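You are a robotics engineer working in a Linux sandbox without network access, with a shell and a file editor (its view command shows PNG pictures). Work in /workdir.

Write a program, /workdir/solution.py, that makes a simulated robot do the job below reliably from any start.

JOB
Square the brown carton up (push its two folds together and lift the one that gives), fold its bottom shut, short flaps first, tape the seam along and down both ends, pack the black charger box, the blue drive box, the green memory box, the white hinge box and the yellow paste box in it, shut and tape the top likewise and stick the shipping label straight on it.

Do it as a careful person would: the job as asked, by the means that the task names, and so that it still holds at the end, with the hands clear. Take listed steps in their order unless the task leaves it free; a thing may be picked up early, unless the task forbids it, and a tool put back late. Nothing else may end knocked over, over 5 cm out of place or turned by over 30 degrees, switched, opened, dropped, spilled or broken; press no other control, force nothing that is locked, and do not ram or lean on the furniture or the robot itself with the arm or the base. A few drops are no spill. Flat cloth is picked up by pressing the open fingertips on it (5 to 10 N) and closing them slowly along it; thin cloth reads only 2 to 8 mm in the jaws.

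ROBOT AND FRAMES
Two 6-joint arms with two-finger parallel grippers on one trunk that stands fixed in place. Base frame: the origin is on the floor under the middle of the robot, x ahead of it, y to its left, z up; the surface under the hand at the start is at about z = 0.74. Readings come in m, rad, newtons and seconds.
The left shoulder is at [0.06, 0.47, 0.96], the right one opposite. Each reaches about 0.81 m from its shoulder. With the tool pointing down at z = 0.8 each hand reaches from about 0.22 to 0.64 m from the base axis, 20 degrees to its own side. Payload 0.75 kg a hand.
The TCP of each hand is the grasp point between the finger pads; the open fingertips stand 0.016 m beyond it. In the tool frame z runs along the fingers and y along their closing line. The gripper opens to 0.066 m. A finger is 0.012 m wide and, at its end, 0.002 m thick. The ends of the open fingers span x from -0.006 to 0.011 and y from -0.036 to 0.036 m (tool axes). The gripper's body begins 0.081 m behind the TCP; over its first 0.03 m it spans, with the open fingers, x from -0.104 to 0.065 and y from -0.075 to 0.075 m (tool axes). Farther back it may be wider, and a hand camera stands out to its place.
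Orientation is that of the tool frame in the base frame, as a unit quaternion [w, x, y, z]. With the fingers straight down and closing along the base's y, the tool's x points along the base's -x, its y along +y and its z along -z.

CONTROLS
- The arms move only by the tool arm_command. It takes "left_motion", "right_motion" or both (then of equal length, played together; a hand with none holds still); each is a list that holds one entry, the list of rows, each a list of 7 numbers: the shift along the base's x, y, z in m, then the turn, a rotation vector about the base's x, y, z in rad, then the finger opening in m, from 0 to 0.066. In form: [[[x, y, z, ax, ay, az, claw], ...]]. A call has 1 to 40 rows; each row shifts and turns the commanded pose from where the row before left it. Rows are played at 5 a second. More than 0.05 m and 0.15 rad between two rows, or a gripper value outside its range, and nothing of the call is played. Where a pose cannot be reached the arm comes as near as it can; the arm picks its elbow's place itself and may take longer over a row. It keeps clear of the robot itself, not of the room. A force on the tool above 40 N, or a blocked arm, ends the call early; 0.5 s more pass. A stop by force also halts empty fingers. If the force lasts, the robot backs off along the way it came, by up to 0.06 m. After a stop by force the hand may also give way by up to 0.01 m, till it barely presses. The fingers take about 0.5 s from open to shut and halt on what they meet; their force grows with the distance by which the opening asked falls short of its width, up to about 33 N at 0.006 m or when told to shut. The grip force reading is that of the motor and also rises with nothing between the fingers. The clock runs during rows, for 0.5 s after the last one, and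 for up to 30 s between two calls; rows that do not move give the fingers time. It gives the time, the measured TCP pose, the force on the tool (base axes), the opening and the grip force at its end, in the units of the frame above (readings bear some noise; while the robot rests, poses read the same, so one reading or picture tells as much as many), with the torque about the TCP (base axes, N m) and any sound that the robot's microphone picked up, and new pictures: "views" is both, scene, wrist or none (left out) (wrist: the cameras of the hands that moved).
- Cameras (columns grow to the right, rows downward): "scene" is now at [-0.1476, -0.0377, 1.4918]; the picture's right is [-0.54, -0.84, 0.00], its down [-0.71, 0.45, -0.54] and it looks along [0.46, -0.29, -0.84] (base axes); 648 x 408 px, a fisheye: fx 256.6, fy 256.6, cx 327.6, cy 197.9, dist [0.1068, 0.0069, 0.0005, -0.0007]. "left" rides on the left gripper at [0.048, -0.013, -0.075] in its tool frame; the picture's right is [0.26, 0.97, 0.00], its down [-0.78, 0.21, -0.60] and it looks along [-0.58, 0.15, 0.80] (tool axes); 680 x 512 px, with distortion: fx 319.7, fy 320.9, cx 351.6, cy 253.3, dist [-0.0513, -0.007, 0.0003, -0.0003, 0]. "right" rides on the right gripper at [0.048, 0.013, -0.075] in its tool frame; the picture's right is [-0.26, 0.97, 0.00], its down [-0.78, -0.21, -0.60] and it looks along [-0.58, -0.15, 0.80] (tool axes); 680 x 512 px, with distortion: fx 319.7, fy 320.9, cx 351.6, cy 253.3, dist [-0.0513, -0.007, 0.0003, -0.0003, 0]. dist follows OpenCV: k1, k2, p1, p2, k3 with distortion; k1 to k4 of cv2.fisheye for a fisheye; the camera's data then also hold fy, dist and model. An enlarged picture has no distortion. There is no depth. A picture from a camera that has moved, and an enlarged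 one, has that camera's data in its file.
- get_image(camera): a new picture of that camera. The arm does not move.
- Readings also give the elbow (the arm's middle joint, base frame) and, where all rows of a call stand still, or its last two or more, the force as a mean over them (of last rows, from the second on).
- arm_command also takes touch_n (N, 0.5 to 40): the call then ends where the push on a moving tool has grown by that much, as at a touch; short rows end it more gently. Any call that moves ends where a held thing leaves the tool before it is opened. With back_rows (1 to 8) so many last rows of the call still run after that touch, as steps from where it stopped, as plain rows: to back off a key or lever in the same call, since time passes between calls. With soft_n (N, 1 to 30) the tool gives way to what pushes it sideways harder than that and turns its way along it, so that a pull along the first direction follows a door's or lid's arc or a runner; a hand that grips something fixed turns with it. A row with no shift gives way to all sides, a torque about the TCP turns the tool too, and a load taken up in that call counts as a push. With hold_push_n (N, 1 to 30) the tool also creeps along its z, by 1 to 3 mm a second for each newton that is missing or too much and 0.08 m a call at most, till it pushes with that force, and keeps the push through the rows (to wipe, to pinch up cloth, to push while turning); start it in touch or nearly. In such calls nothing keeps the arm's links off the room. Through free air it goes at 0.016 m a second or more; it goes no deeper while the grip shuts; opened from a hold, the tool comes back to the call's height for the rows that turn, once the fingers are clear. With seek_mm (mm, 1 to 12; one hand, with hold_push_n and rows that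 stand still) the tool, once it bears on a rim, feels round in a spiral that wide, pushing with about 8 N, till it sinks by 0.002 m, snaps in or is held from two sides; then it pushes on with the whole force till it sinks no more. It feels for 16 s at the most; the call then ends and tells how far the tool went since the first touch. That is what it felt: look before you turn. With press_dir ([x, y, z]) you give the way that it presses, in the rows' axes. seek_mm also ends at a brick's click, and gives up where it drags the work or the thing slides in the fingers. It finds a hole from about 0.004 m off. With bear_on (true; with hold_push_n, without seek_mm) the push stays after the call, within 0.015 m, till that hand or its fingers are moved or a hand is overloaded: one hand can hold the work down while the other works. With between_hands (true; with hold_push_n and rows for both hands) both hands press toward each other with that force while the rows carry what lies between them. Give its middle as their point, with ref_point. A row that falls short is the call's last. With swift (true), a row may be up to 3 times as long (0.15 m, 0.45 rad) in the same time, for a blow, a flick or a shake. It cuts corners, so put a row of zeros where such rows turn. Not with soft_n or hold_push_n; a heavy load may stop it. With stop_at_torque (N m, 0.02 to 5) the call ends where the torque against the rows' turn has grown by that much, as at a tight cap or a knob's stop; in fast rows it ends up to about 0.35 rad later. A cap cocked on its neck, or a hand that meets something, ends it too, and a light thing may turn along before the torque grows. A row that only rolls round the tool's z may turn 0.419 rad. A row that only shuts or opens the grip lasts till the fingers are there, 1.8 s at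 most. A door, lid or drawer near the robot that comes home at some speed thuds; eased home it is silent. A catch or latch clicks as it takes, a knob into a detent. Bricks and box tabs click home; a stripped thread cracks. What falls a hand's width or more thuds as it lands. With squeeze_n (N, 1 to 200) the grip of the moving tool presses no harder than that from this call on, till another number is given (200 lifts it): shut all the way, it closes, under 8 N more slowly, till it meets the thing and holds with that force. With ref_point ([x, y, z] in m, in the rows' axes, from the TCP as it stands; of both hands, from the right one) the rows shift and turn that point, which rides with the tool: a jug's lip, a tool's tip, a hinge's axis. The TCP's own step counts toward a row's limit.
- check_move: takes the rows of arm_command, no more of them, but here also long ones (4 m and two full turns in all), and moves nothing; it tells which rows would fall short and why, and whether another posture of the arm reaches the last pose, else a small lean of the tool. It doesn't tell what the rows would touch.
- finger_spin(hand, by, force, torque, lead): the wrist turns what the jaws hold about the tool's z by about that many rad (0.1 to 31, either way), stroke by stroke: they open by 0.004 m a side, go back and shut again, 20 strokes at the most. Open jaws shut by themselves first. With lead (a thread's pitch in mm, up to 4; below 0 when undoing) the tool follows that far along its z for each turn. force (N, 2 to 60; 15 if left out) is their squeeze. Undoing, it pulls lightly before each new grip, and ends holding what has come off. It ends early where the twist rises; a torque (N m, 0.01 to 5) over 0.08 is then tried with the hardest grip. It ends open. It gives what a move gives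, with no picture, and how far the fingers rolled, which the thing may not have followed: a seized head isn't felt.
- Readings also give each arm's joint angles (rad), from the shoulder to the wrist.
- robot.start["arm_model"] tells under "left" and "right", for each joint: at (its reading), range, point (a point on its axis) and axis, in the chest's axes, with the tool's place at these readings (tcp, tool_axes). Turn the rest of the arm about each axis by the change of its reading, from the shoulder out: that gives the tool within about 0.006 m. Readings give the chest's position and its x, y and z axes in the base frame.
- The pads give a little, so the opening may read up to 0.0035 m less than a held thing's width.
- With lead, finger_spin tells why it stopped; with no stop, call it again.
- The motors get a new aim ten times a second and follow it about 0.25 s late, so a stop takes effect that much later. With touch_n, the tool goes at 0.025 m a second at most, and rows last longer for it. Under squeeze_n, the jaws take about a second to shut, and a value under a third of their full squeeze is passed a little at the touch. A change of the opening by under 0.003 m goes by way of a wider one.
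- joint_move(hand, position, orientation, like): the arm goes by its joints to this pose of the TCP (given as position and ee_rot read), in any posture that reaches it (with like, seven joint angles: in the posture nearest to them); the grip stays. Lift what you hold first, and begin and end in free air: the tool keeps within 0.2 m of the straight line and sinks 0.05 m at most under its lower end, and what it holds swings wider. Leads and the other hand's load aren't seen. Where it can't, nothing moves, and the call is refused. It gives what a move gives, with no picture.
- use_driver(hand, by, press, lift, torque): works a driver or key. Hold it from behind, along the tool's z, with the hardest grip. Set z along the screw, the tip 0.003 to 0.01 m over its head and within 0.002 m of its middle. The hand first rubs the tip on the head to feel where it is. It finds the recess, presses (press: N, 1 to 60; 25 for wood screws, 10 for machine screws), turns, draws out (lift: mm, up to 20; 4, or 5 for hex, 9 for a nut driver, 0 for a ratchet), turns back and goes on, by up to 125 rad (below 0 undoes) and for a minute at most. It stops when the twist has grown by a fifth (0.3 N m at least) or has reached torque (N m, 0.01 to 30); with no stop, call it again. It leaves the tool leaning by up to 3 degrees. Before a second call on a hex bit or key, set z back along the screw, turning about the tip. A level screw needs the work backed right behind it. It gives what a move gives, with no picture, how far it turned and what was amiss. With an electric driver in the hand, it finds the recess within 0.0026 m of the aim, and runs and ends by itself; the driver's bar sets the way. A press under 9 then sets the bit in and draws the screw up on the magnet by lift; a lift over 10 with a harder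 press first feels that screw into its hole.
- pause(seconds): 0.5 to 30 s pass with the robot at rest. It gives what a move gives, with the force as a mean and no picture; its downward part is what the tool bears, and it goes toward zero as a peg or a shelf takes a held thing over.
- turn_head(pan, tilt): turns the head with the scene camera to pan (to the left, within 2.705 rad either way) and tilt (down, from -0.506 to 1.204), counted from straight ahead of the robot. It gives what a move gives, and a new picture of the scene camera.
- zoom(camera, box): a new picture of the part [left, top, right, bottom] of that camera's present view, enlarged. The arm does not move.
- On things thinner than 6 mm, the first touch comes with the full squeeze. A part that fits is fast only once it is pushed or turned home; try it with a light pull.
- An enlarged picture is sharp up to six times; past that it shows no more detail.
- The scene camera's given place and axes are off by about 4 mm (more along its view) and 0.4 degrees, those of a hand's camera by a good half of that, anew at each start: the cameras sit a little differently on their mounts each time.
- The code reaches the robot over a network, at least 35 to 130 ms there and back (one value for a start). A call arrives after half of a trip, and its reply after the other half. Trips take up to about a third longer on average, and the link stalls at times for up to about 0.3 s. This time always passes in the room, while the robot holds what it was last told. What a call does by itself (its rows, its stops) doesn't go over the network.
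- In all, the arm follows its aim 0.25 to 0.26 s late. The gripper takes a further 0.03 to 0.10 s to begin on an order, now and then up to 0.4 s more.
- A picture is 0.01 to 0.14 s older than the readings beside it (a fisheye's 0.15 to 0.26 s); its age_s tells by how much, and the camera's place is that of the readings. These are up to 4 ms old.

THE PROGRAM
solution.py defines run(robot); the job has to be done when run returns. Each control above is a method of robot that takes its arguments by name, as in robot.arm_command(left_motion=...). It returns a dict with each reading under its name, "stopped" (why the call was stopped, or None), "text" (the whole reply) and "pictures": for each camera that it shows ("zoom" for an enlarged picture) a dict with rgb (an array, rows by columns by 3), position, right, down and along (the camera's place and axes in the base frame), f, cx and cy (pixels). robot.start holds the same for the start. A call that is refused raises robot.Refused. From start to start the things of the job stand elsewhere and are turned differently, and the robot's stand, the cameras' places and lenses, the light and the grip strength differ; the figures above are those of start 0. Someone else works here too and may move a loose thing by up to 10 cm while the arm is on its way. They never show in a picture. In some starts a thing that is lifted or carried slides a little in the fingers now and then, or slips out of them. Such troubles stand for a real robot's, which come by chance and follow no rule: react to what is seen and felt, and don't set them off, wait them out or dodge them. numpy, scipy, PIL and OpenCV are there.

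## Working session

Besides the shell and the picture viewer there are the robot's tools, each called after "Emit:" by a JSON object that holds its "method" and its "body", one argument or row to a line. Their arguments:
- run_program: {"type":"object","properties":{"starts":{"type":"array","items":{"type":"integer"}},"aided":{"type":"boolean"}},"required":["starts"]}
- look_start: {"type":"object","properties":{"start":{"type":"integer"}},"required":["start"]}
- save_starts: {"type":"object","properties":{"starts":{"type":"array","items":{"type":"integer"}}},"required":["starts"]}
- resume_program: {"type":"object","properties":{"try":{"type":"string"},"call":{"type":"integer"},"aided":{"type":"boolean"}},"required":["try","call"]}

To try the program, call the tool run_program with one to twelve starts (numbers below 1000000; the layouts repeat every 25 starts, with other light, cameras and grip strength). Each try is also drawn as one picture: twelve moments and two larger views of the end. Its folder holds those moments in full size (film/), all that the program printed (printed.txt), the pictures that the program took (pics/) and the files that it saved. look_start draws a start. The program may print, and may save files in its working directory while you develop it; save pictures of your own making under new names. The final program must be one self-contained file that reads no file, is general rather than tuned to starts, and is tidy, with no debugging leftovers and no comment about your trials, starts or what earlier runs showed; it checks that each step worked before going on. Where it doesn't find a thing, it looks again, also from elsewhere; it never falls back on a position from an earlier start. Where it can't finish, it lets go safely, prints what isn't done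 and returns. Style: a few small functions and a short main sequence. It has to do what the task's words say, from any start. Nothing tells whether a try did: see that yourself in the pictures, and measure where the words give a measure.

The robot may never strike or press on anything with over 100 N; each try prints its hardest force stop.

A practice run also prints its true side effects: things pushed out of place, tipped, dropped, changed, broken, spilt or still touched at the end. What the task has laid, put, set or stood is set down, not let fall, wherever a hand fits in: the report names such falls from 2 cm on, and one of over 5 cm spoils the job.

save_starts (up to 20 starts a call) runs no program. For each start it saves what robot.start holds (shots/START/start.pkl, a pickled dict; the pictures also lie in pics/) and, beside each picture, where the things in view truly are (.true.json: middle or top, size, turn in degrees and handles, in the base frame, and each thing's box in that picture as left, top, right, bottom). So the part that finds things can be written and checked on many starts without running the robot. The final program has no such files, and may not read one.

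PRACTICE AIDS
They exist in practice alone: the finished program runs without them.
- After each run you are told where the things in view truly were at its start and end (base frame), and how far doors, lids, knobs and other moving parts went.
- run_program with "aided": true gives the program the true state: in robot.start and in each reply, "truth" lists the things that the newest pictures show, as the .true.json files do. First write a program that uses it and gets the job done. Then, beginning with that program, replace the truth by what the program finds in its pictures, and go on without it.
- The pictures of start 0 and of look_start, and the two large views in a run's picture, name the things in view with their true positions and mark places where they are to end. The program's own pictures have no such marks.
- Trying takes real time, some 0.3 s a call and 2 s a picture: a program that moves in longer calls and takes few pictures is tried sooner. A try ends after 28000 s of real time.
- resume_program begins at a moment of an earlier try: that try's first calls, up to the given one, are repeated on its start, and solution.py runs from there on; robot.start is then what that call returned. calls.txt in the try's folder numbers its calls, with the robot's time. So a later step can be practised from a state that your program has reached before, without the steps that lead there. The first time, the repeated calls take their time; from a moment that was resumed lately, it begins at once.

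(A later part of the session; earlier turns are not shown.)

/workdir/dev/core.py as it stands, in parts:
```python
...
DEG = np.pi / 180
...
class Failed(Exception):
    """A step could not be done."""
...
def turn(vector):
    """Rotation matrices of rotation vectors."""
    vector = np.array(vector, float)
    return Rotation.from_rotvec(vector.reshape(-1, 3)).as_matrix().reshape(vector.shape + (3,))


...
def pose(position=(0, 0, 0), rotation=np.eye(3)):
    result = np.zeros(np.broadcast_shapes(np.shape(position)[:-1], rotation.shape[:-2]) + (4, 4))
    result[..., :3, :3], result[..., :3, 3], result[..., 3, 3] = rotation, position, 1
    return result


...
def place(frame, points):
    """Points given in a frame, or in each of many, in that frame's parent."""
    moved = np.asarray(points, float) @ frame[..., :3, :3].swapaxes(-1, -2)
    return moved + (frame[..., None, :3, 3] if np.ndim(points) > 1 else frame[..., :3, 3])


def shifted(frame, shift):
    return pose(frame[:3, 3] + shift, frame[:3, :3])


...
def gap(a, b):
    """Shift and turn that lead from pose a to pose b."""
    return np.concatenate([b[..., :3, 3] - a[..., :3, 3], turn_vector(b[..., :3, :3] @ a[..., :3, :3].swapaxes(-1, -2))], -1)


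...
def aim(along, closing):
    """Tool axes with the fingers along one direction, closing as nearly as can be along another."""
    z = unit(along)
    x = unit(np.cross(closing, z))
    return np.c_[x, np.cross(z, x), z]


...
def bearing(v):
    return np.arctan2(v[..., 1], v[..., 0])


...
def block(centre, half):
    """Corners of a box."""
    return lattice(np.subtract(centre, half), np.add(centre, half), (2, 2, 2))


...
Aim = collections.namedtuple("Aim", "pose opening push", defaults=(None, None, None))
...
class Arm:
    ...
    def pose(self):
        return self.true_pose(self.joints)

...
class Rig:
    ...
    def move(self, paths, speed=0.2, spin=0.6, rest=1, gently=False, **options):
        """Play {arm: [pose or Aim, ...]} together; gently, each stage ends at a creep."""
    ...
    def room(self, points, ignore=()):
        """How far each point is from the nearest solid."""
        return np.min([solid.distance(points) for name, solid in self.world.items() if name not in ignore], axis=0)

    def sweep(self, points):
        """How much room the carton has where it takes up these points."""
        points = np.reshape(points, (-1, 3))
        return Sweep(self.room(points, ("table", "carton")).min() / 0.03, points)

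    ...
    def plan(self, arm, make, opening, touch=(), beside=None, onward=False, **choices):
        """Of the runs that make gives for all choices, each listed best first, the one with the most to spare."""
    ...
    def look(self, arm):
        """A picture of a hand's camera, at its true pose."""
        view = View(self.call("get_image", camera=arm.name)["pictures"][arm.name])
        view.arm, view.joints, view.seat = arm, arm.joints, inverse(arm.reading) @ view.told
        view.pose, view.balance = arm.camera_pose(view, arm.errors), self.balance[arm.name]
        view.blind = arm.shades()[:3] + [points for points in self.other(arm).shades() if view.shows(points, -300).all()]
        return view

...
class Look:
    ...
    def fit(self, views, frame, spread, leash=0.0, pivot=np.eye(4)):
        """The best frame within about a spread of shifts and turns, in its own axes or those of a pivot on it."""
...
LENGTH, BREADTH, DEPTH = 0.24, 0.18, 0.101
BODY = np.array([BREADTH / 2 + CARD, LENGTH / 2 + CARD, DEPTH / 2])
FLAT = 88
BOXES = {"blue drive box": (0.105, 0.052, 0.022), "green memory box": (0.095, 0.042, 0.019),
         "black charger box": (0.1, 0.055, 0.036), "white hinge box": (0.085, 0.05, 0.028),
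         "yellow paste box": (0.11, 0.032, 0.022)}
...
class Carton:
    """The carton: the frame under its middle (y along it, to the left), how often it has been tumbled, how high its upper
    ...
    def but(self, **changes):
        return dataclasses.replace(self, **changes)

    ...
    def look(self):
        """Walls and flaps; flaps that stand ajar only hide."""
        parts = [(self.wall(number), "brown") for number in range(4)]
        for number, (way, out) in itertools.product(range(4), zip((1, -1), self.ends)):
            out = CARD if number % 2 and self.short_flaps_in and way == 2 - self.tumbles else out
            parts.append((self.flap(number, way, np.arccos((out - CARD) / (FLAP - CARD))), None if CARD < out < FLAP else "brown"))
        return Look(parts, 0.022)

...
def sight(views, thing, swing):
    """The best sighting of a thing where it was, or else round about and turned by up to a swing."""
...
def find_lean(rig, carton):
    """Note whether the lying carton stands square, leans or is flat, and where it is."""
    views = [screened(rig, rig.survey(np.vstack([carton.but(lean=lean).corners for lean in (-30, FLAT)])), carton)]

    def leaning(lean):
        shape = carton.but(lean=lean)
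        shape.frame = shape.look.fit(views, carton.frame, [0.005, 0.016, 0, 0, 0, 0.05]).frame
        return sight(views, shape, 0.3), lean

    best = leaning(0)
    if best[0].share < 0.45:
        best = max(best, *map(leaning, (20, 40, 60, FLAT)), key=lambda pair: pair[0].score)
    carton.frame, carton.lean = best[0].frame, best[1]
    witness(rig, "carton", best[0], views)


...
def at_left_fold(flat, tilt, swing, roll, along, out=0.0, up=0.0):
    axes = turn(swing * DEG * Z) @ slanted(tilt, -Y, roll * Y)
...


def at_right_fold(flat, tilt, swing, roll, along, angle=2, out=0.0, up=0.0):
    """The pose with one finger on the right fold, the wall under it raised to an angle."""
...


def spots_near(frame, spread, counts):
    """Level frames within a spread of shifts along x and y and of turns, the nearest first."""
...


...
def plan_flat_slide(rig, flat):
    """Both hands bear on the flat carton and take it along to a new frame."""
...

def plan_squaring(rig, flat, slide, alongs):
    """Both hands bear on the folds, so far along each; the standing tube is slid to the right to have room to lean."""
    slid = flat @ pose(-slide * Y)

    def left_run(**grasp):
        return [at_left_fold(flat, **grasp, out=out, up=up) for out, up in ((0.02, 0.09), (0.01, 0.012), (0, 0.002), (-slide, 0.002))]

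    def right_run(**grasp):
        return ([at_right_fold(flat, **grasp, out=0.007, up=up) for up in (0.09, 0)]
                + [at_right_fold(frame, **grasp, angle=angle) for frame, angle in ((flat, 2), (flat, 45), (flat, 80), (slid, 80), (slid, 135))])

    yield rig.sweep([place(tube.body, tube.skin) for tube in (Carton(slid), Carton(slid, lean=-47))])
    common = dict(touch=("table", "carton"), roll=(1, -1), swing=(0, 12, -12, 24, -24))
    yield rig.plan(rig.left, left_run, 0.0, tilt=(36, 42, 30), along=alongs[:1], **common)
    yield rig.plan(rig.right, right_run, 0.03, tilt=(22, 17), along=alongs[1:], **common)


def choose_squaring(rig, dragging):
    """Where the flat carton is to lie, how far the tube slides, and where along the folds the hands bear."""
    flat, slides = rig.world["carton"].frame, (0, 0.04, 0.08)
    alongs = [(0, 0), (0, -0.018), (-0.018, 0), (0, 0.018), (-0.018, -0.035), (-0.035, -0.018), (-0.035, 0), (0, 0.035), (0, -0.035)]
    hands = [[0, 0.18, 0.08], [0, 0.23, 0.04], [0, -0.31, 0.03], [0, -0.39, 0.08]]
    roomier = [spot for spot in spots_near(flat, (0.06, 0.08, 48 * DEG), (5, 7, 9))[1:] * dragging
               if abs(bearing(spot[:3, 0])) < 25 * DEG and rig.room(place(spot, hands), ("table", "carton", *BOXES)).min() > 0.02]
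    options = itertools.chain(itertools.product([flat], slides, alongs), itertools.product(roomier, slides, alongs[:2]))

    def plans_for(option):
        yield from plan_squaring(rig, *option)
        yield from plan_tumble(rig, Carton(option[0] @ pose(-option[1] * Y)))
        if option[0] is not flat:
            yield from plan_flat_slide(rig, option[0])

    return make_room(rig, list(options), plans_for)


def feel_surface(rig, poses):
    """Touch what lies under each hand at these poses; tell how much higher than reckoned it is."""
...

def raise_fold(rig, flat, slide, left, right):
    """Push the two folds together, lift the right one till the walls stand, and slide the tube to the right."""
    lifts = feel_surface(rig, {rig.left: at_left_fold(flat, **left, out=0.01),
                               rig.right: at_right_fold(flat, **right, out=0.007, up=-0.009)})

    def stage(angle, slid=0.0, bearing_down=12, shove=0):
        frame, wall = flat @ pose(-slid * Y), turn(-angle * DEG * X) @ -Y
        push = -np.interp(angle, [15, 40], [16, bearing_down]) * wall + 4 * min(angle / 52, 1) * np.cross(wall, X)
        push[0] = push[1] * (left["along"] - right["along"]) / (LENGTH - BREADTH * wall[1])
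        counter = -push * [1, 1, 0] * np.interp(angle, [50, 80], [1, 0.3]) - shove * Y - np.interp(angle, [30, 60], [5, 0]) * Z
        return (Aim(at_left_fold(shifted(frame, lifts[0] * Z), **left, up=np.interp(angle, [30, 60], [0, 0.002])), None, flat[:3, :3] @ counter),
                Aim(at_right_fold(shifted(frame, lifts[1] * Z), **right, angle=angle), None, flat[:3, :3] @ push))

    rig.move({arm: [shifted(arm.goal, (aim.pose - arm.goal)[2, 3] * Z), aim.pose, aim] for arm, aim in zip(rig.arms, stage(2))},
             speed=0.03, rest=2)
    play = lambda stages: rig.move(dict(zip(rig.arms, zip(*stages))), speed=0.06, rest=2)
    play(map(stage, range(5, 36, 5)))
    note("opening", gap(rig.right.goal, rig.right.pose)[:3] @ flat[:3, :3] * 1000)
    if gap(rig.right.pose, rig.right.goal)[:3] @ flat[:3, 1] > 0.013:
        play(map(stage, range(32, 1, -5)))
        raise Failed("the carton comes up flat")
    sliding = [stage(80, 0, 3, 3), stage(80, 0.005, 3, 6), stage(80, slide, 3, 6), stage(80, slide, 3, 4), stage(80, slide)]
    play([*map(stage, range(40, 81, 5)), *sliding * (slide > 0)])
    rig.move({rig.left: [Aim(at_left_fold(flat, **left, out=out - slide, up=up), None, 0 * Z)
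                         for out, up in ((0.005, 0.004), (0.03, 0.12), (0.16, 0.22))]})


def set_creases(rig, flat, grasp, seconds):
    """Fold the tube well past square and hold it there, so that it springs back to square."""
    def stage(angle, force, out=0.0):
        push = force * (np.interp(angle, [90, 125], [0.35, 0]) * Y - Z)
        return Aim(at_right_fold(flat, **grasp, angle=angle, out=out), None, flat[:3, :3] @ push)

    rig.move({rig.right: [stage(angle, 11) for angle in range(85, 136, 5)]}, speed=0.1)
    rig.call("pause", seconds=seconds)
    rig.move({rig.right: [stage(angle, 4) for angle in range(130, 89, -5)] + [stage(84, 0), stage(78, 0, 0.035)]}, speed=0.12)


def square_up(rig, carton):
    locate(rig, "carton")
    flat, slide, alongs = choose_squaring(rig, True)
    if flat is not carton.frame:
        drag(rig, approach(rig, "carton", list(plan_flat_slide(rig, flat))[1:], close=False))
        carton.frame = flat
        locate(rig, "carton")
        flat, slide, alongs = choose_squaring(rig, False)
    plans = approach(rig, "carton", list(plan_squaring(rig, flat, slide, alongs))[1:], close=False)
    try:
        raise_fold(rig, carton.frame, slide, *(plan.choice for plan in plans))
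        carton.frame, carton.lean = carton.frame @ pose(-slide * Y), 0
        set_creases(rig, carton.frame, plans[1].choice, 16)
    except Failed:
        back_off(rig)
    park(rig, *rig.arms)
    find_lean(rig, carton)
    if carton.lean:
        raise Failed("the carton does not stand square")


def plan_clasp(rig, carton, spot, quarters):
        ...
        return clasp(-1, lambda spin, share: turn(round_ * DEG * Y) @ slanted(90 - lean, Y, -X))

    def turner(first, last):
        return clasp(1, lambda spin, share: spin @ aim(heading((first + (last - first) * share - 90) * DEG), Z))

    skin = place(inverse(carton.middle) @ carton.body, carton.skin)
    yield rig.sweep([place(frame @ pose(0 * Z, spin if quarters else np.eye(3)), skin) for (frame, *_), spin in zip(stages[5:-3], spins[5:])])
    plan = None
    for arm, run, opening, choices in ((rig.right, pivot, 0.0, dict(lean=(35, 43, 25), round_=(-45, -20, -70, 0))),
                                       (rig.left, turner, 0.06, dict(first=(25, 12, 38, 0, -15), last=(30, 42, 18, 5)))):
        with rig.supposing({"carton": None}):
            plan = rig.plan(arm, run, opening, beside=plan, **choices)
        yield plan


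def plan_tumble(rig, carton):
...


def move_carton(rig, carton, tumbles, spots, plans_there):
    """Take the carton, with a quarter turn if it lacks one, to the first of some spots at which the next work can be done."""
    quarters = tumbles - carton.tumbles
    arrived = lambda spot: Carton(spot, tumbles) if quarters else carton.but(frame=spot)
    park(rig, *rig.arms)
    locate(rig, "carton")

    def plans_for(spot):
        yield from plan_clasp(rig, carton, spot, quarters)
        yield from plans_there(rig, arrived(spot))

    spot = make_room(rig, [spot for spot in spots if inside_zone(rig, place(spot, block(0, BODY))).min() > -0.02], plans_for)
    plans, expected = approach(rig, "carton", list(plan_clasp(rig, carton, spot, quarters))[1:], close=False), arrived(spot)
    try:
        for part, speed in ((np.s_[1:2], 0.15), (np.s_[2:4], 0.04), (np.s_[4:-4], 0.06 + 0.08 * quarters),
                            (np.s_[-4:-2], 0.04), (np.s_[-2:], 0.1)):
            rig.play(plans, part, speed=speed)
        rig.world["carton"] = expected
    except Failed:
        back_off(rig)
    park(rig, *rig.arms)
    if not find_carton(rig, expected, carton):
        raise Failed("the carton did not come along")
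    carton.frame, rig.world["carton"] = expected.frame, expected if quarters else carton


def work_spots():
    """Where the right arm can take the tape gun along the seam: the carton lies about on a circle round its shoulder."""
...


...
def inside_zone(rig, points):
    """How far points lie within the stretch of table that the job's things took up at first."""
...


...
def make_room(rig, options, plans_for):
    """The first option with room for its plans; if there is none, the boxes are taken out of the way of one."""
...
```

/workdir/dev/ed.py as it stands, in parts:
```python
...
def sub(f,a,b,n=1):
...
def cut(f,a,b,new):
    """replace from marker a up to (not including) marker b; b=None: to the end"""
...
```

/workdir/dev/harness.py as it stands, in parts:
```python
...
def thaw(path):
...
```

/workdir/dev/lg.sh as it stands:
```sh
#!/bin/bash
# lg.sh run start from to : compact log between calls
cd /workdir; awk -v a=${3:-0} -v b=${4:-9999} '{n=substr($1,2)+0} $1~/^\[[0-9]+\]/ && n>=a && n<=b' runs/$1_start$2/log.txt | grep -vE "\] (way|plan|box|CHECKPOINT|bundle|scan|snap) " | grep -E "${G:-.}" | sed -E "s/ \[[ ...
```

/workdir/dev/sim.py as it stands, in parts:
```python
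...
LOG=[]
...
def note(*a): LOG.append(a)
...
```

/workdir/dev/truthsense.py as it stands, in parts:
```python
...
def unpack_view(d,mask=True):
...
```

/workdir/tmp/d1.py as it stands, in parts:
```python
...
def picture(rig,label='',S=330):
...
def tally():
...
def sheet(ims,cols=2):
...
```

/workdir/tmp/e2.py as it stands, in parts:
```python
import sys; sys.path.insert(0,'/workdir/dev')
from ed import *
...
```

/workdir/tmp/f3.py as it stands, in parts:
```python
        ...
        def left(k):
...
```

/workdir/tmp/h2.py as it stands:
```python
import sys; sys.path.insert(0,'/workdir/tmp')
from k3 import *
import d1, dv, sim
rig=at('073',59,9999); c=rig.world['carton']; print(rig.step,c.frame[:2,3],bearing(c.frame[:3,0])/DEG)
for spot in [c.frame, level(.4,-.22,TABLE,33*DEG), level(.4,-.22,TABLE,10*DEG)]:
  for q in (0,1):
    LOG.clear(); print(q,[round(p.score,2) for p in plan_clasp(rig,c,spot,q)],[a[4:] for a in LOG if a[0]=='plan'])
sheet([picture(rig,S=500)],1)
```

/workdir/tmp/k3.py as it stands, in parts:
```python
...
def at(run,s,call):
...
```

```bash
cd /workdir; cat > tmp/e3.py <<'EOF'
import sys; sys.path.insert(0,'/workdir/dev')
from ed import *
sub('60','dict(lean=(35, 43, 25), round_=(-45, -20, -70, 0))','dict(lean=(35, 43, 25, 52, 60), round_=(-45, -20, -70, 0, -95))')
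sub('60','''    spot = make_room(rig, [spot for spot in spots if inside_zone(rig, place(spot, block(0, BODY))).min() > -0.02], plans_for)
''','''    try:
        spot = make_room(rig, [spot for spot in spots if inside_zone(rig, place(spot, block(0, BODY))).min() > -0.02], plans_for)
    except Failed:
        if quarters:
            move_carton(rig, carton, carton.tumbles, work_spots(), plan_tumble)
        raise
''')
EOF
python3 tmp/e3.py; python3 tmp/h2.py; dev/lg.sh 073 58 42 90
```

```text
5 [ 0.457 -0.217] 57.63367868777766
0 [np.float64(1.61), 0.76, 0.93] [({}, 'white'), ({'lean': 60, 'round_': -45}, 'q5@0%'), ({'first': 25, 'last': 30}, 'q2@22%')]
1 [np.float64(2.07), 0.76, 0.11] [({}, 'white'), ({'lean': 60, 'round_': -45}, 'q5@0%'), ({'first': -15, 'last': 30}, 'link/trunk@7%')]
0 [np.float64(1.64), 0.76, 0.85] [({}, 'white'), ({'lean': 60, 'round_': -45}, 'q5@0%'), ({'first': 25, 'last': 18}, 'q6@84%')]
1 [np.float64(1.37), 0.76, 0.11] [({}, 'trunk'), ({'lean': 60, 'round_': -45}, 'q5@0%'), ({'first': -15, 'last': 30}, 'link/trunk@7%')]
0 [np.float64(1.63), 0.76, 0.84] [({}, 'white'), ({'lean': 60, 'round_': -45}, 'q5@0%'), ({'first': 25, 'last': 18}, 'sing@55%')]
1 [np.float64(2.16), 0.76, 0.1] [({}, 'trunk'), ({'lean': 60, 'round_': -45}, 'q5@0%'), ({'first': -15, 'last': 18}, 'link/trunk@7%')]
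[42] STEP 0 square the carton up
[43] SEE carton h .11 .49 moved -1 -0 0 .1 err 3 2 0 .3 lean 88 {bw: 178.0, bbf: .0, btf: .0}
[43] room .0919
[44] t71 L p[.317 -.111 .843] e[-1 1 0] F[-1 5 2] w.2 
[45] t74 R p[.387 -.555 .861] e[-2 -1 2] F[1 0 2] w30.1 
[46] SEE carton h .09 .47 moved 0 0 0 .0 err 3 2 0 .4 lean 88 {lw: 2.0, bw: 178.0, lbf: .0, ltf: .0, bbf: .0, btf: .0}
[47] t76 L p[.321 -.12 .762] e[1 1 0] F[-1 5 2] w.2 R p[.389 -.555 .77 ] e[-1 -1 1] F[1 -1 2] w30.1 
[48] t78 L p[.32 -.12 .753] e[1 1 1] F[-1 5 4] w.2 R p[.388 -.555 .761] e[-1 -1 2] F[-4 0 9] w29.9 
[49] t80 L p[.321 -.121 .753] e[1 0 4] F[-1 5 6] w.2 R p[.388 -.556 .761] e[-1 -2 4] F[-6 0 14] w29.5 
[50] t83 L p[.325 -.129 .755] e[3 2 2] F[-2 21 10] w.2 R p[.389 -.553 .771] e[1 -6 2] F[3 -20 -1] w32.6 
[51] t87 L p[.325 -.129 .755] e[3 2 2] F[-3 20 8] w.2 R p[.385 -.52 .87 ] e[3 -5 4] F[4 -15 6] w31.3 
[51] opening
[52] t93 L p[.329 -.151 .753] e[0 20 -2] F[1 -6 2] w.2 R p[.371 -.425 .943] e[2 18 6] F[2 -2 2] w30.3 stopped in row 26 (left hand): the force on the tool passed its limit at 40 N (the readi
[53] t94 L p[.329 -.151 .753] e[0 0 0] F[0 0 -2] w.2 R p[.371 -.425 .943] e[2 18 6] F[3 -3 3] w30.3 
[54] t94 L p[.329 -.151 .753] e[0 0 0] F[0 0 0] w.2 R p[.371 -.425 .943] e[0 0 0] F[0 -1 0] w30.3 
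[55] t95 L p[.329 -.151 .753] e[0 0 0] F[0 0 -1] w.2 R p[.371 -.425 .943] e[0 0 0] F[-1 0 0] w30.3 
[56] t96 L p[.329 -.151 .753] e[0 0 0] F[1 0 -1] w.2 R p[.371 -.425 .943] e[0 0 0] F[-1 0 0] w30.3 
[57] t98 L p[.331 -.152 .758] e[2 -1 4] F[1 0 1] w11.6 {squeeze_n: 200}
[58] t100 L p[.32 -.132 .802] e[3 2 -4] F[2 -5 -4] w11.7 
[59] t101 R p[.372 -.426 .944] e[1 -1 1] F[0 -2 0] w42.3 {squeeze_n: 200}
[60] t103 R p[.367 -.438 1.001] e[-1 -2 0] F[1 0 -3] w42.2 
[61] t109 L p[.346 .498 1.117] e[1 0 0] F[3 0 3] w66.1 
[62] t111 R p[.344 -.503 1.117] e[-1 -1 -1] F[1 -1 -3] w65.9 
[63] SEE carton h .05 .30 moved 0 0 0 .0 err 38 2 0 .4 lean 88 {bw: 156.4, btf: .0, bbf: .1, lw: 23.6, ltf: .0}
[63] TROUBLE the carton does not stand square
[64] SEE carton h .05 .30 moved -1 2 0 .5 err 37 4 0 1.0 lean 88 {bw: 156.4, btf: .0, bbf: .1, lw: 23.6, ltf: .0}
[64] room 0
[64] TROUBLE the arms have no room to work
[65] SEE carton h .05 .30 moved 0 -0 0 .0 err 37 3 0 .9 lean 88 {bw: 156.4, btf: .0, bbf: .1, lw: 23.6, ltf: .0}
[65] room 0
[65] TROUBLE the arms have no room to work
[66] SEE carton h .05 .30 moved -0 0 0 .0 err 37 4 0 1.0 lean 88 {bw: 156.4, btf: .0, bbf: .1, lw: 23.6, ltf: .0}
[66] room 0
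[66] TROUBLE the arms have no room to work
[66] Traceback (most recent call last):
```

```bash
cd /workdir; W=700 dev/lg.sh 073 58 51 52; grep -E "^\[(43|51|52)\] (plan|opening)" runs/073_start58/log.txt | tail -8 | cut -c1-220; for r in runs/07[013]_start*; do echo -n "${r:5:3}_${r:14} "; awk '/STEP 0/{f=1} /STEP 1/{f=0} f' $r/log.txt | grep -E "room|TROUBLE|aside|stopped" | cut -d' ' -f2-6 | cut -c1-30 | tr '\n' ';'; echo; done
```

```text
[51] t87 L p[.325 -.129 .755] e[3 2 2] F[-3 20 8] w.2 R p[.385 -.52 .87 ] e[3 -5 4] F[4 -15 6] w31.3 
[51] opening
[52] t93 L p[.329 -.151 .753] e[0 20 -2] F[1 -6 2] w.2 R p[.371 -.425 .943] e[2 18 6] F[2 -2 2] w30.3 stopped in row 26 (left hand): the force on the tool passed its limit at 40 N (the readings are from after the stop); the commanded pose is now the measured one
[43] plan plan_squaring.<locals>.left_run left -2.5174 {'tilt': 42, 'along': 0, 'roll': 1, 'swing': 24}
[43] plan plan_squaring.<locals>.left_run left -4.7286 {'tilt': 42, 'along': 0, 'roll': 1, 'swing': 24}
[43] plan plan_squaring.<locals>.left_run left -4.7286 {'tilt': 42, 'along': 0, 'roll': 1, 'swing': 24}
[43] plan plan_squaring.<locals>.left_run left -1.4217 {'tilt': 42, 'along': 0, 'roll': 1, 'swing': 24}
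[43] plan plan_squaring.<locals>.left_run left -1.4217 {'tilt': 42, 'along': 0, 'roll': 1, 'swing': 24}
[43] plan plan_squaring.<locals>.left_run left 0.2257 {'tilt': 42, 'along': 0, 'roll': 1, 'swing': 24}
[43] plan plan_squaring.<locals>.right_run right 0.1358 {'tilt': 22, 'along': -0.018, 'roll': 1, 'swing': -24}
[51] opening [ 1.64  -5.064  4.157]
070_10 aside black charger box [0.336;aside black charger box [0.336;room 0.3673;
070_12 room 0.6293;
070_14 room 0.2912;t79  L p[0.326 0.098;TROUBLE a move was cut;room 0.3026;t117  L p[0.309 0.091;TROUBLE a move was cut;room 0.3557;t148  L p[0.324 0.09;TROUBLE a move was cut;   raise Failed(f"a;a move was cut short;
070_18 room 0.3553;
070_19 room 0.4083;
070_2 room 0.3992;
070_20 room 0.3568;t80  L p[0.436 0.041;TROUBLE a move was cut;room 0.3557;t120  L p[0.438 0.037;TROUBLE a move was cut;room 0.4133;t157  L p[0.441 0.032;TROUBLE a move was cut;   raise Failed(f"a;a move was cut short;
070_21 room 0.4386;t80  L p[0.404 0.031;TROUBLE a move was cut;room 0.4462;t114  L p[0.4 ;TROUBLE a move was cut;room 0.502;
070_24 aside white hinge box [;aside yellow paste box [;room 0.0942;
070_3 room 0.3988;
070_5 aside blue drive box [0.306;aside white hinge box [;aside yellow paste box [;t146  R p[ 0.702;TROUBLE a move was cut;room 0.2382;TROUBLE the right arm cannot;room 0.2722;TROUBLE the carton is no;
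070_6 room 0.3346;
071_30 aside blue drive box [0.261;aside white hinge box [;aside yellow paste box [;room 0.3048;room 0.2367;
071_32 room 0.3861;
071_33 room 0.0894;t109  L p[ 0.325;TROUBLE the carton does not;room 0.2498;
071_36 room 0.2955;t112  L p[0.415 0.053;TROUBLE the carton does not;aside black charger box [0.321;room 0.2725;t195  L p[0.415 0.054;TROUBLE the carton does not;aside blue drive box [0.276;aside green memory box [0.624;room 0.3948;
071_37 room 0.7024;
071_39 room 0.3478;
071_44 room 0.3936;t96  L p[0.462 0.102;TROUBLE the carton does not;room 0.4227;
071_45 room 0.3469;
071_46 room 0.4186;
071_47 room 0.2892;t97  L p[0.473 0.098;TROUBLE the carton does not;room 0.3921;
071_48 room 0.2535;
071_49 aside white hinge box [;aside yellow paste box [;room 0.1448;room 0;TROUBLE the arms have no;room 0.3232;room 0.3815;
073_51 aside blue drive box None;aside black charger box [0.276;aside blue drive box [0.261;room 0.3666;
073_56 room 0.5092;
073_58 room 0.0919;t93  L p[ 0.329;TROUBLE the carton does not;room 0;TROUBLE the arms have no;room 0;TROUBLE the arms have no;room 0;TROUBLE the arms have no;   return make_room(rig,; File "solution.py", line 1793;   raise Failed("the;the arms have no room;
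073_59 room 0.4884;
073_61 room 0.2866;
073_63 aside black charger box [0.261;room 0.6283;
073_64 room 0.3028;TROUBLE the carton does not;room 0;TROUBLE the arms have no;room 0;TROUBLE the arms have no;room 0;TROUBLE the arms have no;   return make_room(rig,; File "solution.py", line 1793;   raise Failed("the;the arms have no room;
073_66 room 0.399;
073_69 room 0.4055;
073_71 room 0.3986;
073_72 room 0.288;
073_73 room 0.2814;
```

```bash
cd /workdir; dev/lg.sh 073 64 42 66; cat tmp/k8.py; python3 tmp/k8.py 2>&1 | tail -50
```

```text
[42] STEP 0 square the carton up
[43] SEE carton h .09 .44 moved -1 1 0 .1 err ? lean 88 {}
[43] room .3028
[44] t66 L p[.322 .111 .843] e[-1 0 -1] F[0 0 1] w.0 
[45] t70 R p[.381 -.331 .859] e[0 0 -1] F[1 -1 3] w29.9 
[46] SEE carton h .09 .44 moved -0 -0 0 .0 err ? lean 88 {rw: 2.0, lw: 2.0, bw: 178.0, rbf: -.0, ltf: .0, lbf: .0}
[47] t73 L p[.325 .103 .764] e[1 1 0] F[-1 3 2] w.0 R p[.38 -.33 .769] e[-2 1 0] F[0 0 2] w29.9 
[48] t75 L p[.323 .1 .755] e[-1 -1 1] F[-3 3 6] w.0 R p[.382 -.329 .768] e[1 2 8] F[-9 -5 26] w29.6 
[49] t77 L p[.323 .099 .754] e[-1 -2 3] F[-6 6 11] w.0 
[50] t80 L p[.313 .077 .757] e[-13 -15 3] F[-2 3 2] w.0 R p[.366 -.298 .778] e[-15 26 1] F[-3 1 0] w30.2 
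[51] t83 L p[.313 .076 .757] e[-12 -15 3] F[0 0 0] w.0 R p[.363 -.272 .871] e[-14 19 -3] F[0 -1 -3] w30.2 
[51] opening
[52] t91 L p[.329 .006 .757] e[-6 -6 2] F[-1 1 0] w.0 R p[.364 -.252 .939] e[-8 6 -5] F[3 0 0] w30.2 
[53] t94 L p[.316 .171 .976] e[0 0 1] F[2 -3 0] w.0 
[54] t97 R p[.35 -.111 .878] e[-3 -4 -8] F[-2 -4 1] w30.2 
[55] t113 L p[.315 .172 .975] e[-1 2 0] F[1 -1 0] w.0 R p[.351 -.109 .879] e[-2 -2 -7] F[-1 -1 0] w30.2 {seconds: 16}
[56] t117 R p[.374 -.271 .969] e[0 1 -1] F[-1 0 -2] w30.2 
[57] t120 L p[.347 .498 1.115] e[1 2 -2] F[0 0 -3] w65.8 
[58] t123 R p[.346 -.502 1.116] e[0 1 0] F[1 0 -2] w66.0 
[59] SEE carton h .12 .50 moved 0 0 0 .0 err ? lean 88 {}
[59] TROUBLE the carton does not stand square
[60] SEE carton h .12 .50 moved 0 -0 0 .0 err ? lean 88 {}
[60] room 0
[60] TROUBLE the arms have no room to work
[61] SEE carton h .12 .50 moved -0 -0 0 .0 err ? lean 88 {}
[61] room 0
[61] TROUBLE the arms have no room to work
[62] SEE carton h .12 .50 moved 0 -0 0 .0 err ? lean 88 {}
[62] room 0
[62] TROUBLE the arms have no room to work
[62] Traceback (most recent call last):
import re,glob
for f in sorted(glob.glob('/workdir/runs/07[13]_start*/log.txt')):
    L=open(f).read().split('STEP 1 ')[0].split('STEP 0')[1].splitlines()
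    ks=[k for k,l in enumerate(L) if 'plan_squaring.<locals>.right_run' in l]
    T=[l for l in L[ks[-1]:] if re.match(r'\[\d+\] t\d',l)]
    if not [1 for k in ks if L[k].startswith("[43]")]: continue
    if len(T)<8:
        ks=[k for k in ks if L[k].startswith('[43]')]; T=[l for l in L[ks[-1]:] if re.match(r'\[\d+\] t\d',l)]
    E=lambda l,s:(lambda m:m and [int(x) for x in m.group(1).split()]+[int(x) for x in m.group(2).split()])(re.search(s+r' p\[[^]]*\] e\[([^]]*)\] r\S+ F\[([^]]*)\]',l))
    out=[]
    for l in T[3:9]:
        a,b=E(l,'L'),E(l,'R'); out.append('%s|%s'%tuple('%d,%d F%d,%d'%(x[1],x[2],x[4],x[5]) if x else '-' for x in(a,b)))
    print(f[14:25].replace('_start',''),L[ks[-1]-1].split('left')[-1][:5],'  '.join(out))
07130  0.77 -1,2 F5,6|-1,2 F0,6  -2,5 F8,9|-1,5 F-1,9  1,-1 F18,7|-1,1 F-15,-2  0,-2 F10,3|5,9 F-9,11  5,-1 F14,6|-3,4 F-6,10  0,-1 F-4,0|-
07132  0.38 1,1 F2,2|1,2 F-3,12  1,4 F5,7|0,5 F-5,21  3,-1 F20,4|-1,-1 F-18,2  4,-2 F12,3|2,6 F-10,12  5,-1 F7,4|-1,5 F-4,11  4,0 F0,-2|-
07133  0.33 -1,2 F6,3|0,2 F0,10  -3,5 F8,6|0,4 F1,16  -1,2 F20,5|-3,2 F-18,-1  -2,5 F20,12|-5,6 F-12,14  -1,5 F17,7|4,7 F-2,16  0,0 F-5,-1|-
07136  0.8  -1,-1 F3,1|-  -|-3,0 F0,1  -1,0 F2,1|-1,0 F0,2  -1,2 F4,5|-1,2 F-4,15  -1,5 F7,10|-1,5 F-7,27  3,-1 F22,6|-2,-1 F-20,1
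07137  0.87 1,2 F4,5|0,1 F-1,9  0,5 F6,10|-1,4 F-3,16  1,1 F19,8|1,-2 F-17,2  2,-2 F12,2|3,6 F-9,10  -2,-1 F6,3|7,7 F-3,12  2,-1 F-1,0|-
07139  0.42 2,1 F6,8|1,2 F-2,11  1,4 F10,12|1,5 F-8,25  2,1 F22,10|-3,-1 F-19,0  2,-2 F10,3|4,9 F-10,14  8,-1 F14,5|1,5 F-6,13  1,1 F-4,0|-
07144  0.42 -|-1,-3 F0,0  0,1 F2,2|2,0 F0,1  0,2 F4,3|1,1 F0,5  -1,5 F7,7|1,4 F-1,10  1,1 F19,7|-1,-1 F-18,0  1,-2 F6,4|-2,5 F-12,12
07145  0.43 0,1 F3,3|0,2 F-2,12  -1,4 F4,6|0,5 F-6,26  4,-1 F21,7|-1,0 F-19,2  4,-2 F9,3|-2,5 F-11,14  1,1 F-1,-2|-  -|-3,7 F-8,15
07146  0.80 0,1 F4,3|-1,3 F-2,14  0,4 F5,6|-  2,-1 F20,5|0,0 F-18,4  4,-1 F9,4|-5,3 F-12,15  1,-1 F-3,-1|-  -|-3,8 F-9,15
07147  0.39 -1,2 F4,4|0,2 F-3,11  -1,5 F4,7|-1,5 F-6,17  1,2 F19,5|-1,-1 F-20,1  2,-1 F12,1|5,8 F-11,13  4,-1 F11,5|1,5 F-6,9  1,0 F-2,0|-
07148  0.35 0,2 F5,4|0,2 F-3,15  -1,5 F6,6|0,4 F-4,29  1,2 F24,7|-2,0 F-19,-2  3,0 F12,4|-2,5 F-14,16  8,-1 F19,7|1,5 F-7,15  -1,-1 F-4,-1|-
07149  0.48 0,1 F5,4|-1,2 F0,10  -1,4 F6,5|-2,5 F0,22  1,2 F20,5|-1,0 F-19,-2  2,5 F8,5|4,6 F-5,15  1,0 F-4,-1|-  -|-4,8 F-8,20
07351  0.36 1,1 F4,2|0,1 F0,5  1,2 F9,5|-1,4 F0,12  0,5 F8,6|-  1,0 F22,7|1,1 F-16,0  0,0 F17,5|-1,0 F-11,4  1,-2 F-3,-4|3,5 F-5,14
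07356  0.50 0,1 F2,1|0,2 F-4,16  0,3 F5,6|0,5 F-7,23  3,0 F20,8|-2,-1 F-18,0  3,0 F16,8|-2,2 F-15,5  7,-1 F6,-2|-1,4 F-10,11  1,-1 F-2,-2|-
07358  0.22 1,1 F5,4|-1,2 F0,9  0,4 F5,6|-2,4 F0,14  2,2 F21,10|-6,2 F-20,-1  2,2 F20,8|-5,4 F-15,6  20,-2 F-6,2|18,6 F-2,2  0,0 F0,-2|18,6 F-3,3
07359  0.55 0,0 F5,2|-2,2 F-1,7  0,3 F7,4|-2,4 F0,13  0,1 F21,8|2,-1 F-16,-2  0,0 F11,5|0,1 F-12,4  3,-1 F3,-3|-5,3 F-9,10  2,0 F-4,0|-
07361  0.39 -2,3 F2,5|1,2 F-2,11  -|1,5 F-5,22  3,-2 F21,9|-1,1 F-20,2  3,-2 F17,6|-2,2 F-14,5  9,-4 F13,3|-2,4 F-8,15  1,-2 F-3,0|-
07363  0.87 1,1 F3,3|2,3 F-2,12  0,4 F6,7|-  3,0 F21,10|-2,0 F-18,-3  3,0 F17,4|-3,1 F-16,6  5,-1 F5,-3|-3,4 F-12,13  0,-1 F-2,-1|-
07364  0.30 -1,1 F3,6|2,8 F-5,26  -2,3 F6,11|-  -15,3 F3,2|26,1 F1,0  -15,3 F0,0|19,-3 F-1,-3  -6,2 F1,0|6,-5 F0,0  0,1 F-3,0|-
07366  0.39 1,1 F4,2|0,2 F0,15  0,3 F6,3|0,5 F0,28  4,3 F21,8|-3,0 F-19,-3  4,2 F17,7|-4,2 F-15,6  6,-2 F0,-4|4,6 F-5,12  3,-1 F-4,0|-
07369  0.40 0,0 F3,4|1,2 F-2,9  0,3 F4,6|1,5 F-2,14  2,0 F20,8|0,0 F-18,1  2,0 F17,5|-3,0 F-15,5  5,-2 F4,-3|-2,5 F-10,11  2,2 F0,-2|-
07371  0.80 0,1 F4,4|0,2 F-4,15  0,4 F4,5|0,4 F-4,26  1,0 F18,9|1,-1 F-17,-1  1,0 F15,5|-2,0 F-13,4  7,-2 F6,-4|-1,4 F-11,15  1,0 F-2,0|-
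07372  0.37 1,0 F3,3|-1,2 F-5,14  1,3 F6,9|-1,5 F-9,27  4,0 F21,8|0,0 F-17,3  3,0 F17,6|-2,1 F-14,5  8,-2 F12,5|0,4 F-5,12  3,0 F-2,-1|-
07373  0.34 1,1 F3,2|0,2 F-1,16  0,3 F4,4|0,5 F-4,28  1,0 F24,11|-3,0 F-20,-1  1,0 F14,5|-5,1 F-17,6  10,-2 F13,3|0,5 F-7,14  1,-1 F-5,1|-
```

```bash
cd /workdir; cat > tmp/e4.py <<'EOF'
import sys; sys.path.insert(0,'/workdir/dev')
from ed import *
cut('60','def plan_squaring(','def choose_squaring(','''def plan_squaring(rig, flat, slide, alongs):
    """Both hands bear on the folds, so far along each; the standing tube is slid to the right to have room to lean."""
    slid, first = flat @ pose(-slide * Y), 90 - rig.world["carton"].lean

    def left_run(**grasp):
        return [at_left_fold(flat, **grasp, out=out, up=up) for out, up in ((0.02, 0.09), (0.01, 0.012), (0, 0.002), (-slide, 0.002))]

    def right_run(**grasp):
        return ([at_right_fold(flat, **grasp, angle=first, out=0.008, up=up) for up in (0.09, 0)]
                + [at_right_fold(frame, **grasp, angle=angle) for frame, angle in ((flat, first), (flat, 45), (flat, 80), (slid, 80), (slid, 135))])

    yield rig.sweep([place(tube.body, tube.skin) for tube in (Carton(slid), Carton(slid, lean=-47))])
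    common = dict(touch=("table", "carton"), roll=(1, -1), swing=(0, 12, -12, 24, -24))
    yield rig.plan(rig.left, left_run, 0.0, tilt=(36, 42, 30, 46), along=alongs[:1], **common)
    yield rig.plan(rig.right, right_run, 0.03, tilt=(22, 17), along=alongs[1:], **common)


''')
cut('60','def raise_fold(','def set_creases(','''def feel_table(rig, carton, left, right):
    """Touch the table beside the folds with both hands; tell how much higher than reckoned it is."""
    for out in (0, 0.007):
        poses = {rig.left: at_left_fold(carton.frame, **left, out=0.01 + out)}
        if carton.lean == FLAT:
            poses[rig.right] = at_right_fold(carton.frame, **right, out=0.008 + out, up=-0.009)
        lifts = feel_surface(rig, poses)
        if max(lifts) < 0.0048:
            return (lifts + [0])[:2]
        rig.move({arm: [shifted(arm.pose, 0.012 * Z)] for arm in poses}, speed=0.05)
    raise Failed("the fingers come down on the carton")


def raise_fold(rig, carton, slide, left, right):
    """Push the two folds together, lift the right one till the walls stand, and slide the tube to the right."""
    flat, first, lifts = carton.frame, 90 - carton.lean, feel_table(rig, carton, left, right)

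    def stage(angle, slid=0.0, bearing_down=12, shove=0):
        frame, wall = flat @ pose(-slid * Y), turn(-angle * DEG * X) @ -Y
        push = -np.interp(angle, [15, 40], [16, bearing_down]) * wall + 4 * min(angle / 52, 1) * np.cross(wall, X)
        push[0] = push[1] * (left["along"] - right["along"]) / (LENGTH - BREADTH * wall[1])
        counter = -push * [1, 1, 0] * np.interp(angle, [50, 80], [1, 0.3]) - shove * Y - np.interp(angle, [30, 60], [5, 0]) * Z
        return (Aim(at_left_fold(shifted(frame, lifts[0] * Z), **left, up=np.interp(angle, [30, 60], [0, 0.002])), None, flat[:3, :3] @ counter),
                Aim(at_right_fold(shifted(frame, lifts[1] * Z), **right, angle=angle), None, flat[:3, :3] @ push))

    def play(stages, speed=0.06):
        """Tell how far the right hand has given way along the carton."""
        rig.move(dict(zip(rig.arms, zip(*stages))), speed=speed, rest=2)
        note("opening", gap(rig.right.goal, rig.right.pose)[:3] @ flat[:3, :3] * 1000)
        return gap(rig.right.pose, rig.right.goal)[:3] @ flat[:3, 1]

    touch = [(shifted(arm.goal, (aim.pose - arm.goal)[2, 3] * Z), aim.pose, aim) for arm, aim in zip(rig.arms, stage(first))]
    if play(zip(*touch), 0.03) < -0.012:
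        raise Failed("a finger has slipped over its fold")
    if first < 35 and play(map(stage, range(first + 3, 38, 5))) > 0.013:
        play(map(stage, range(32, first - 1, -5)))
        raise Failed("the carton comes up flat")
    play(map(stage, range(max(first, 40), 81, 5)))
    slid = 0.0
    for _ in range(3):
        if slid < slide - 0.008:
            with contextlib.suppress(Failed):
                play([stage(80, slid, 3, 3), stage(80, slid + 0.005, 3, 6), stage(80, slide, 3, 6), stage(80, slide, 3, 4), stage(80, slide)], 0.035)
            slid = min(slide, gap(rig.left.pose, stage(80)[0].pose)[:3] @ flat[:3, 1] + 0.006)
    carton.frame, carton.lean = flat @ pose(-slid * Y), 0
    rig.move({rig.left: [Aim(at_left_fold(carton.frame, **left, out=out, up=up), None, 0 * Z)
                         for out, up in ((0.005, 0.004), (0.03, 0.12), (0.16 + slid, 0.22))]})


''')
sub('60','''        raise_fold(rig, carton.frame, slide, *(plan.choice for plan in plans))
        carton.frame, carton.lean = carton.frame @ pose(-slide * Y), 0
''','''        raise_fold(rig, carton, slide, *(plan.choice for plan in plans))
''')
sub('60','choose_squaring(rig, True)','choose_squaring(rig, carton.lean == FLAT)')
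sub('50','map(leaning, (20, 40, 60, FLAT))','map(leaning, (15, 30, 45, 55, 65, 75, FLAT))')
EOF
python3 tmp/e4.py
cat > tmp/h3.py <<'EOF'
import sys; sys.path.insert(0,'/workdir/tmp')
from k3 import *
import sim
ims=[]
for s,call in ((58,43),(58,9999),(64,9999)):
    rig=at('073',s,call); c=rig.world['carton']
    if s==58 and call>100:
        d=thaw(sorted(glob.glob('/workdir/runs/073_start58/063_see*'))[0]); views=[unpack_view(v) for v in d['views']]
        for lean in (45,55,65,75,FLAT):
            shape=c.but(lean=lean); shape.frame=shape.look.fit(views,c.frame,[0.005,0.016,0,0,0,0.05]).frame; r=sight(views,shape,.3); print(lean,r[:2],r.frame[:2,3])
            if lean==65: F=r.frame
        c.frame,c.lean=F,65
    print(s,c.frame[:2,3],bearing(c.frame[:3,0])/DEG); t=time.time(); LOG.clear()
    try: o=choose_squaring(rig,c.lean==FLAT); print(o[0][:2,3],bearing(o[0][:3,0])/DEG,o[1:],[(round(p.score,2),getattr(p,'choice','')) for p in plan_squaring(rig,*o)])
    except Failed as e: print(e)
    print([a for a in LOG if a[0] in('room','aside')],time.time()-t,tally()); ims.append(picture(rig,S=500))
sheet(ims)
EOF
python3 tmp/h3.py
```

```text
58 [ 0.349 -0.257] 10.633045571570134
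[ 0.349 -0.257] 10.633045571570134 (0.04, (0, -0.018)) [(np.float64(0.09), ''), (0.23, {'tilt': 42, 'along': 0, 'roll': 1, 'swing': 24}), (0.14, {'tilt': 17, 'along': -0.018, 'roll': 1, 'swing': -24})]
[('room', np.float64(0.09192702547730451))] 15.658484697341919 [(('sweep', '-', 'trunk'), 283), (('sweep', '-', 'label'), 142), (('squaring', 'l', 'q2'), 16), (('squaring', 'l', 'body/label'), 14), (('sweep', '-', 'white'), 8), (('squaring', 'l', 'reach'), 8), (('squaring', 'r', 'end/tape '), 5)]
45 (np.float32(0.013215391), np.float64(0.22625708392285926)) [ 0.364 -0.307]
55 (np.float32(0.036260743), np.float64(0.31466867547286187)) [ 0.316 -0.298]
65 (np.float32(0.06447568), np.float64(0.3928040499892531)) [ 0.328 -0.295]
75 (np.float32(0.060783032), np.float64(0.36758260811324667)) [ 0.342 -0.298]
88 (np.float32(0.04637746), np.float64(0.31279212709457155)) [ 0.358 -0.299]
58 [ 0.328 -0.295] -1.8196572237174913
[ 0.328 -0.295] -1.8196572237174913 (0, (-0.035, -0.018)) [(np.float64(0.25), ''), (0.34, {'tilt': 36, 'along': -0.035, 'roll': 1, 'swing': 0}), (0.97, {'tilt': 22, 'along': -0.018, 'roll': 1, 'swing': 0})]
[('room', np.float64(0.24871033725166747))] 5.500317335128784 []
64 [ 0.354 -0.12 ] 13.452176514882916
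the arms have no room to work
[('room', 0)] 133.40502333641052 [(('sweep', '-', 'trunk'), 233), (('sweep', '-', 'tape '), 155), (('squaring', 'r', 'end/tape '), 68), (('sweep', '-', 'label'), 10), (('clasp', 'l', 'body/label'), 4), (('clasp', 'l', 'link/label'), 3)]
```

View /workdir/tmp/a.png

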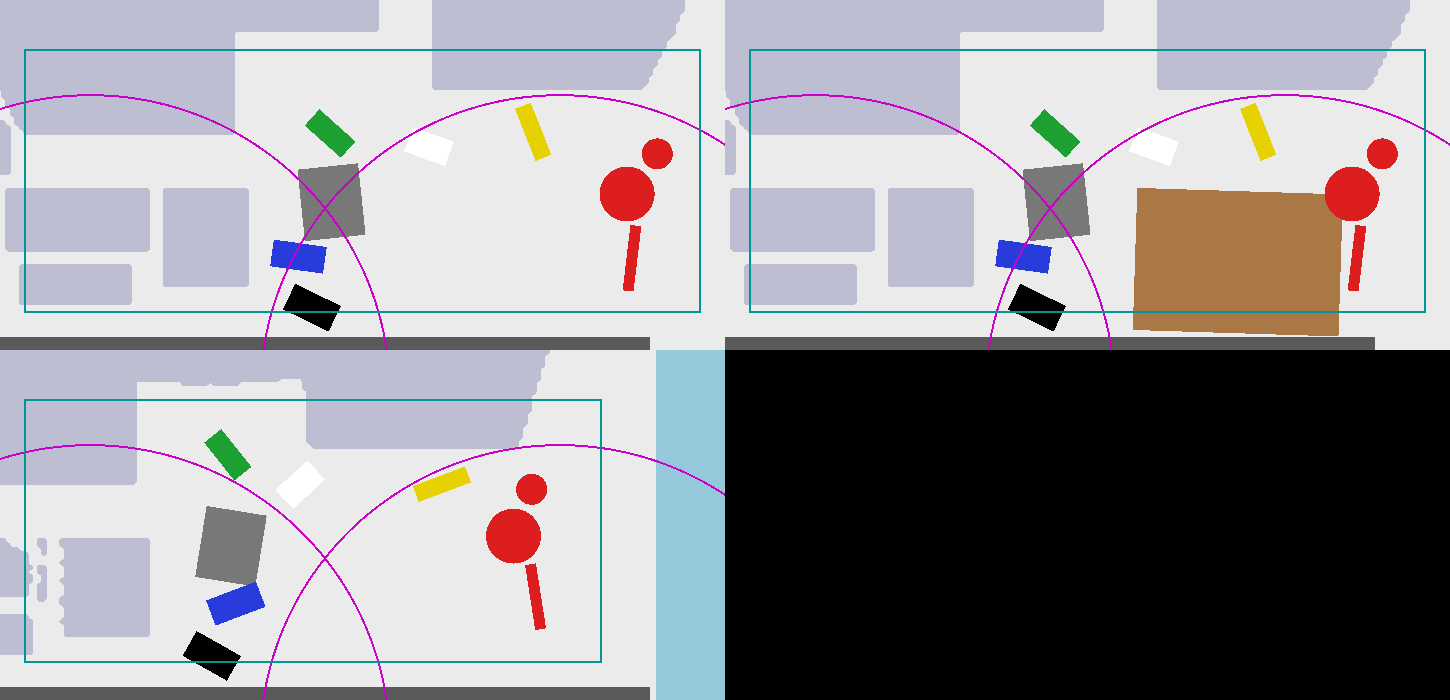

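```bash
cd /workdir; cat > tmp/h4.py <<'EOF'
import sys; sys.path.insert(0,'/workdir/tmp')
from k3 import *
import sim
r0=at('073',64,43); F0=r0.world['carton'].frame; print(F0[:2,3],bearing(F0[:3,0])/DEG)
rig=at('073',64,9999); flat=rig.world['carton'].frame
hands = [[0, 0.18, 0.08], [0, 0.23, 0.04], [0, -0.31, 0.03], [0, -0.39, 0.08]]
roomier = [spot for spot in spots_near(flat, (0.06, 0.08, 48 * DEG), (5, 7, 9))[1:] if abs(bearing(spot[:3, 0])) < 25 * DEG and rig.room(place(spot, hands), ("table", "carton", *BOXES)).min() > 0.02]
print(len(roomier),[(s[:2,3].round(2).tolist(),round(bearing(s[:3,0])/DEG)) for s in roomier][:60])
for sl in (0,.04,.08):
    LOG.clear(); print(sl,[round(p.score,2) for p in plan_squaring(rig,F0,sl,(0,0))],[round(p.score,2) for p in plan_tumble(rig,Carton(F0@pose(-sl*Y)))],[round(p.score,2) for p in plan_flat_slide(rig,F0)],[a[-1] for a in LOG])
print(rig.room(place(F0,hands),("table", "carton", *BOXES)))
rig=at('073',58,43); flat=rig.world['carton'].frame
for tilt in (42,46,50):
  for roll in (1,-1):
    LOG.clear()
    def left_run(**grasp): return [at_left_fold(flat, **grasp, out=out, up=up) for out, up in ((0.02, 0.09), (0.01, 0.012), (0, 0.002), (-.04, 0.002))]
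    p=rig.plan(rig.left,left_run,0.,touch=('table','carton'),tilt=(tilt,),along=(0,),roll=(roll,),swing=(0,12,24,36)); print(p.score,p.choice,LOG[-1][-1],p.postures[-1])
EOF
python3 tmp/h4.py
```

```text
[ 0.341 -0.034] 7.115941443737028
62 [([0.35, -0.15], 13), ([0.32, -0.15], 13), ([0.35, -0.15], 1), ([0.35, -0.17], 13), ([0.32, -0.15], 1), ([0.38, -0.15], 1), ([0.32, -0.17], 13), ([0.32, -0.07], 13), ([0.38, -0.17], 13), ([0.35, -0.17], 1), ([0.35, -0.07], 1), ([0.32, -0.17], 1), ([0.32, -0.07], 1), ([0.38, -0.17], 1), ([0.41, -0.15], 1), ([0.35, -0.2], 13), ([0.29, -0.17], 13), ([0.29, -0.07], 13), ([0.41, -0.17], 13), ([0.32, -0.2], 13), ([0.32, -0.04], 13), ([0.38, -0.2], 13), ([0.32, -0.12], -11), ([0.35, -0.2], 1), ([0.35, -0.04], 1), ([0.29, -0.17], 1), ([0.29, -0.07], 1), ([0.41, -0.17], 1), ([0.32, -0.15], -11), ([0.32, -0.2], 1), ([0.32, -0.04], 1), ([0.38, -0.2], 1), ([0.35, -0.17], -11), ([0.29, -0.2], 13), ([0.29, -0.04], 13), ([0.41, -0.2], 13), ([0.29, -0.12], -11), ([0.32, -0.17], -11), ([0.38, -0.17], -11), ([0.29, -0.15], -11), ([0.29, -0.09], -11), ([0.29, -0.2], 1), ([0.29, -0.04], 1), ([0.41, -0.2], 1), ([0.35, -0.2], -11), ([0.29, -0.17], -11), ([0.29, -0.07], -11), ([0.41, -0.17], -11), ([0.32, -0.2], -11), ([0.38, -0.2], -11), ([0.35, -0.12], -23), ([0.35, -0.15], -23), ([0.38, -0.12], -23), ([0.29, -0.2], -11), ([0.29, -0.04], -11), ([0.41, -0.2], -11), ([0.38, -0.15], -23), ([0.35, -0.17], -23), ([0.38, -0.17], -23), ([0.35, -0.2], -23)]
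0 [np.float64(-0.63), 0.39, 0.77] [0.91, 0.43] [np.float64(-0.39), 0.95, 0.66] ['label', 'body/label@80%', 'end/tape @17%', 'blue ', 'sing@36%', 'body/label@11%', 'tape ', 'q2@27%', 'end/tape @18%']
0.04 [np.float64(-0.05), 0.3, 0.77] [0.91, 0.45] [np.float64(-0.39), 0.95, 0.66] ['label', 'end/blue @50%', 'end/tape @16%', 'trunk', 'body/tape @9%', 'body/label@14%', 'tape ', 'q2@27%', 'end/tape @18%']
0.08 [np.float64(0.3), 0.3, 0.77] [0.91, 0.45] [np.float64(-0.39), 0.95, 0.66] ['trunk', 'end/blue @43%', 'end/tape @15%', 'trunk', 'body/tape @9%', 'body/blue @14%', 'tape ', 'q2@27%', 'end/tape @18%']
[0.059 0.073 0.051 0.037]
0.244698795629522 {'tilt': 42, 'along': 0, 'roll': 1, 'swing': 24} body/label@83% [ 1.227  1.131  0.892 -0.429  0.444  2.135]
0.05195624764802137 {'tilt': 42, 'along': 0, 'roll': -1, 'swing': 0} body/label@83% [ 1.122  1.133  0.888  0.411  0.452 -2.168]
0.24145659308873865 {'tilt': 46, 'along': 0, 'roll': 1, 'swing': 24} body/black@33% [ 1.232  1.109  0.978  2.511 -0.317 -0.804]
0.06468293266819514 {'tilt': 46, 'along': 0, 'roll': -1, 'swing': 0} body/label@83% [ 1.116  1.111  0.974 -2.526 -0.327  0.768]
0.11477645092517794 {'tilt': 50, 'along': 0, 'roll': 1, 'swing': 24} body/label@83% [ 1.237  1.097  1.047  2.164 -0.237 -0.457]
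0.05096035272146374 {'tilt': 50, 'along': 0, 'roll': -1, 'swing': 0} body/label@67% [ 1.111  1.099  1.043 -2.187 -0.249  0.428]
```

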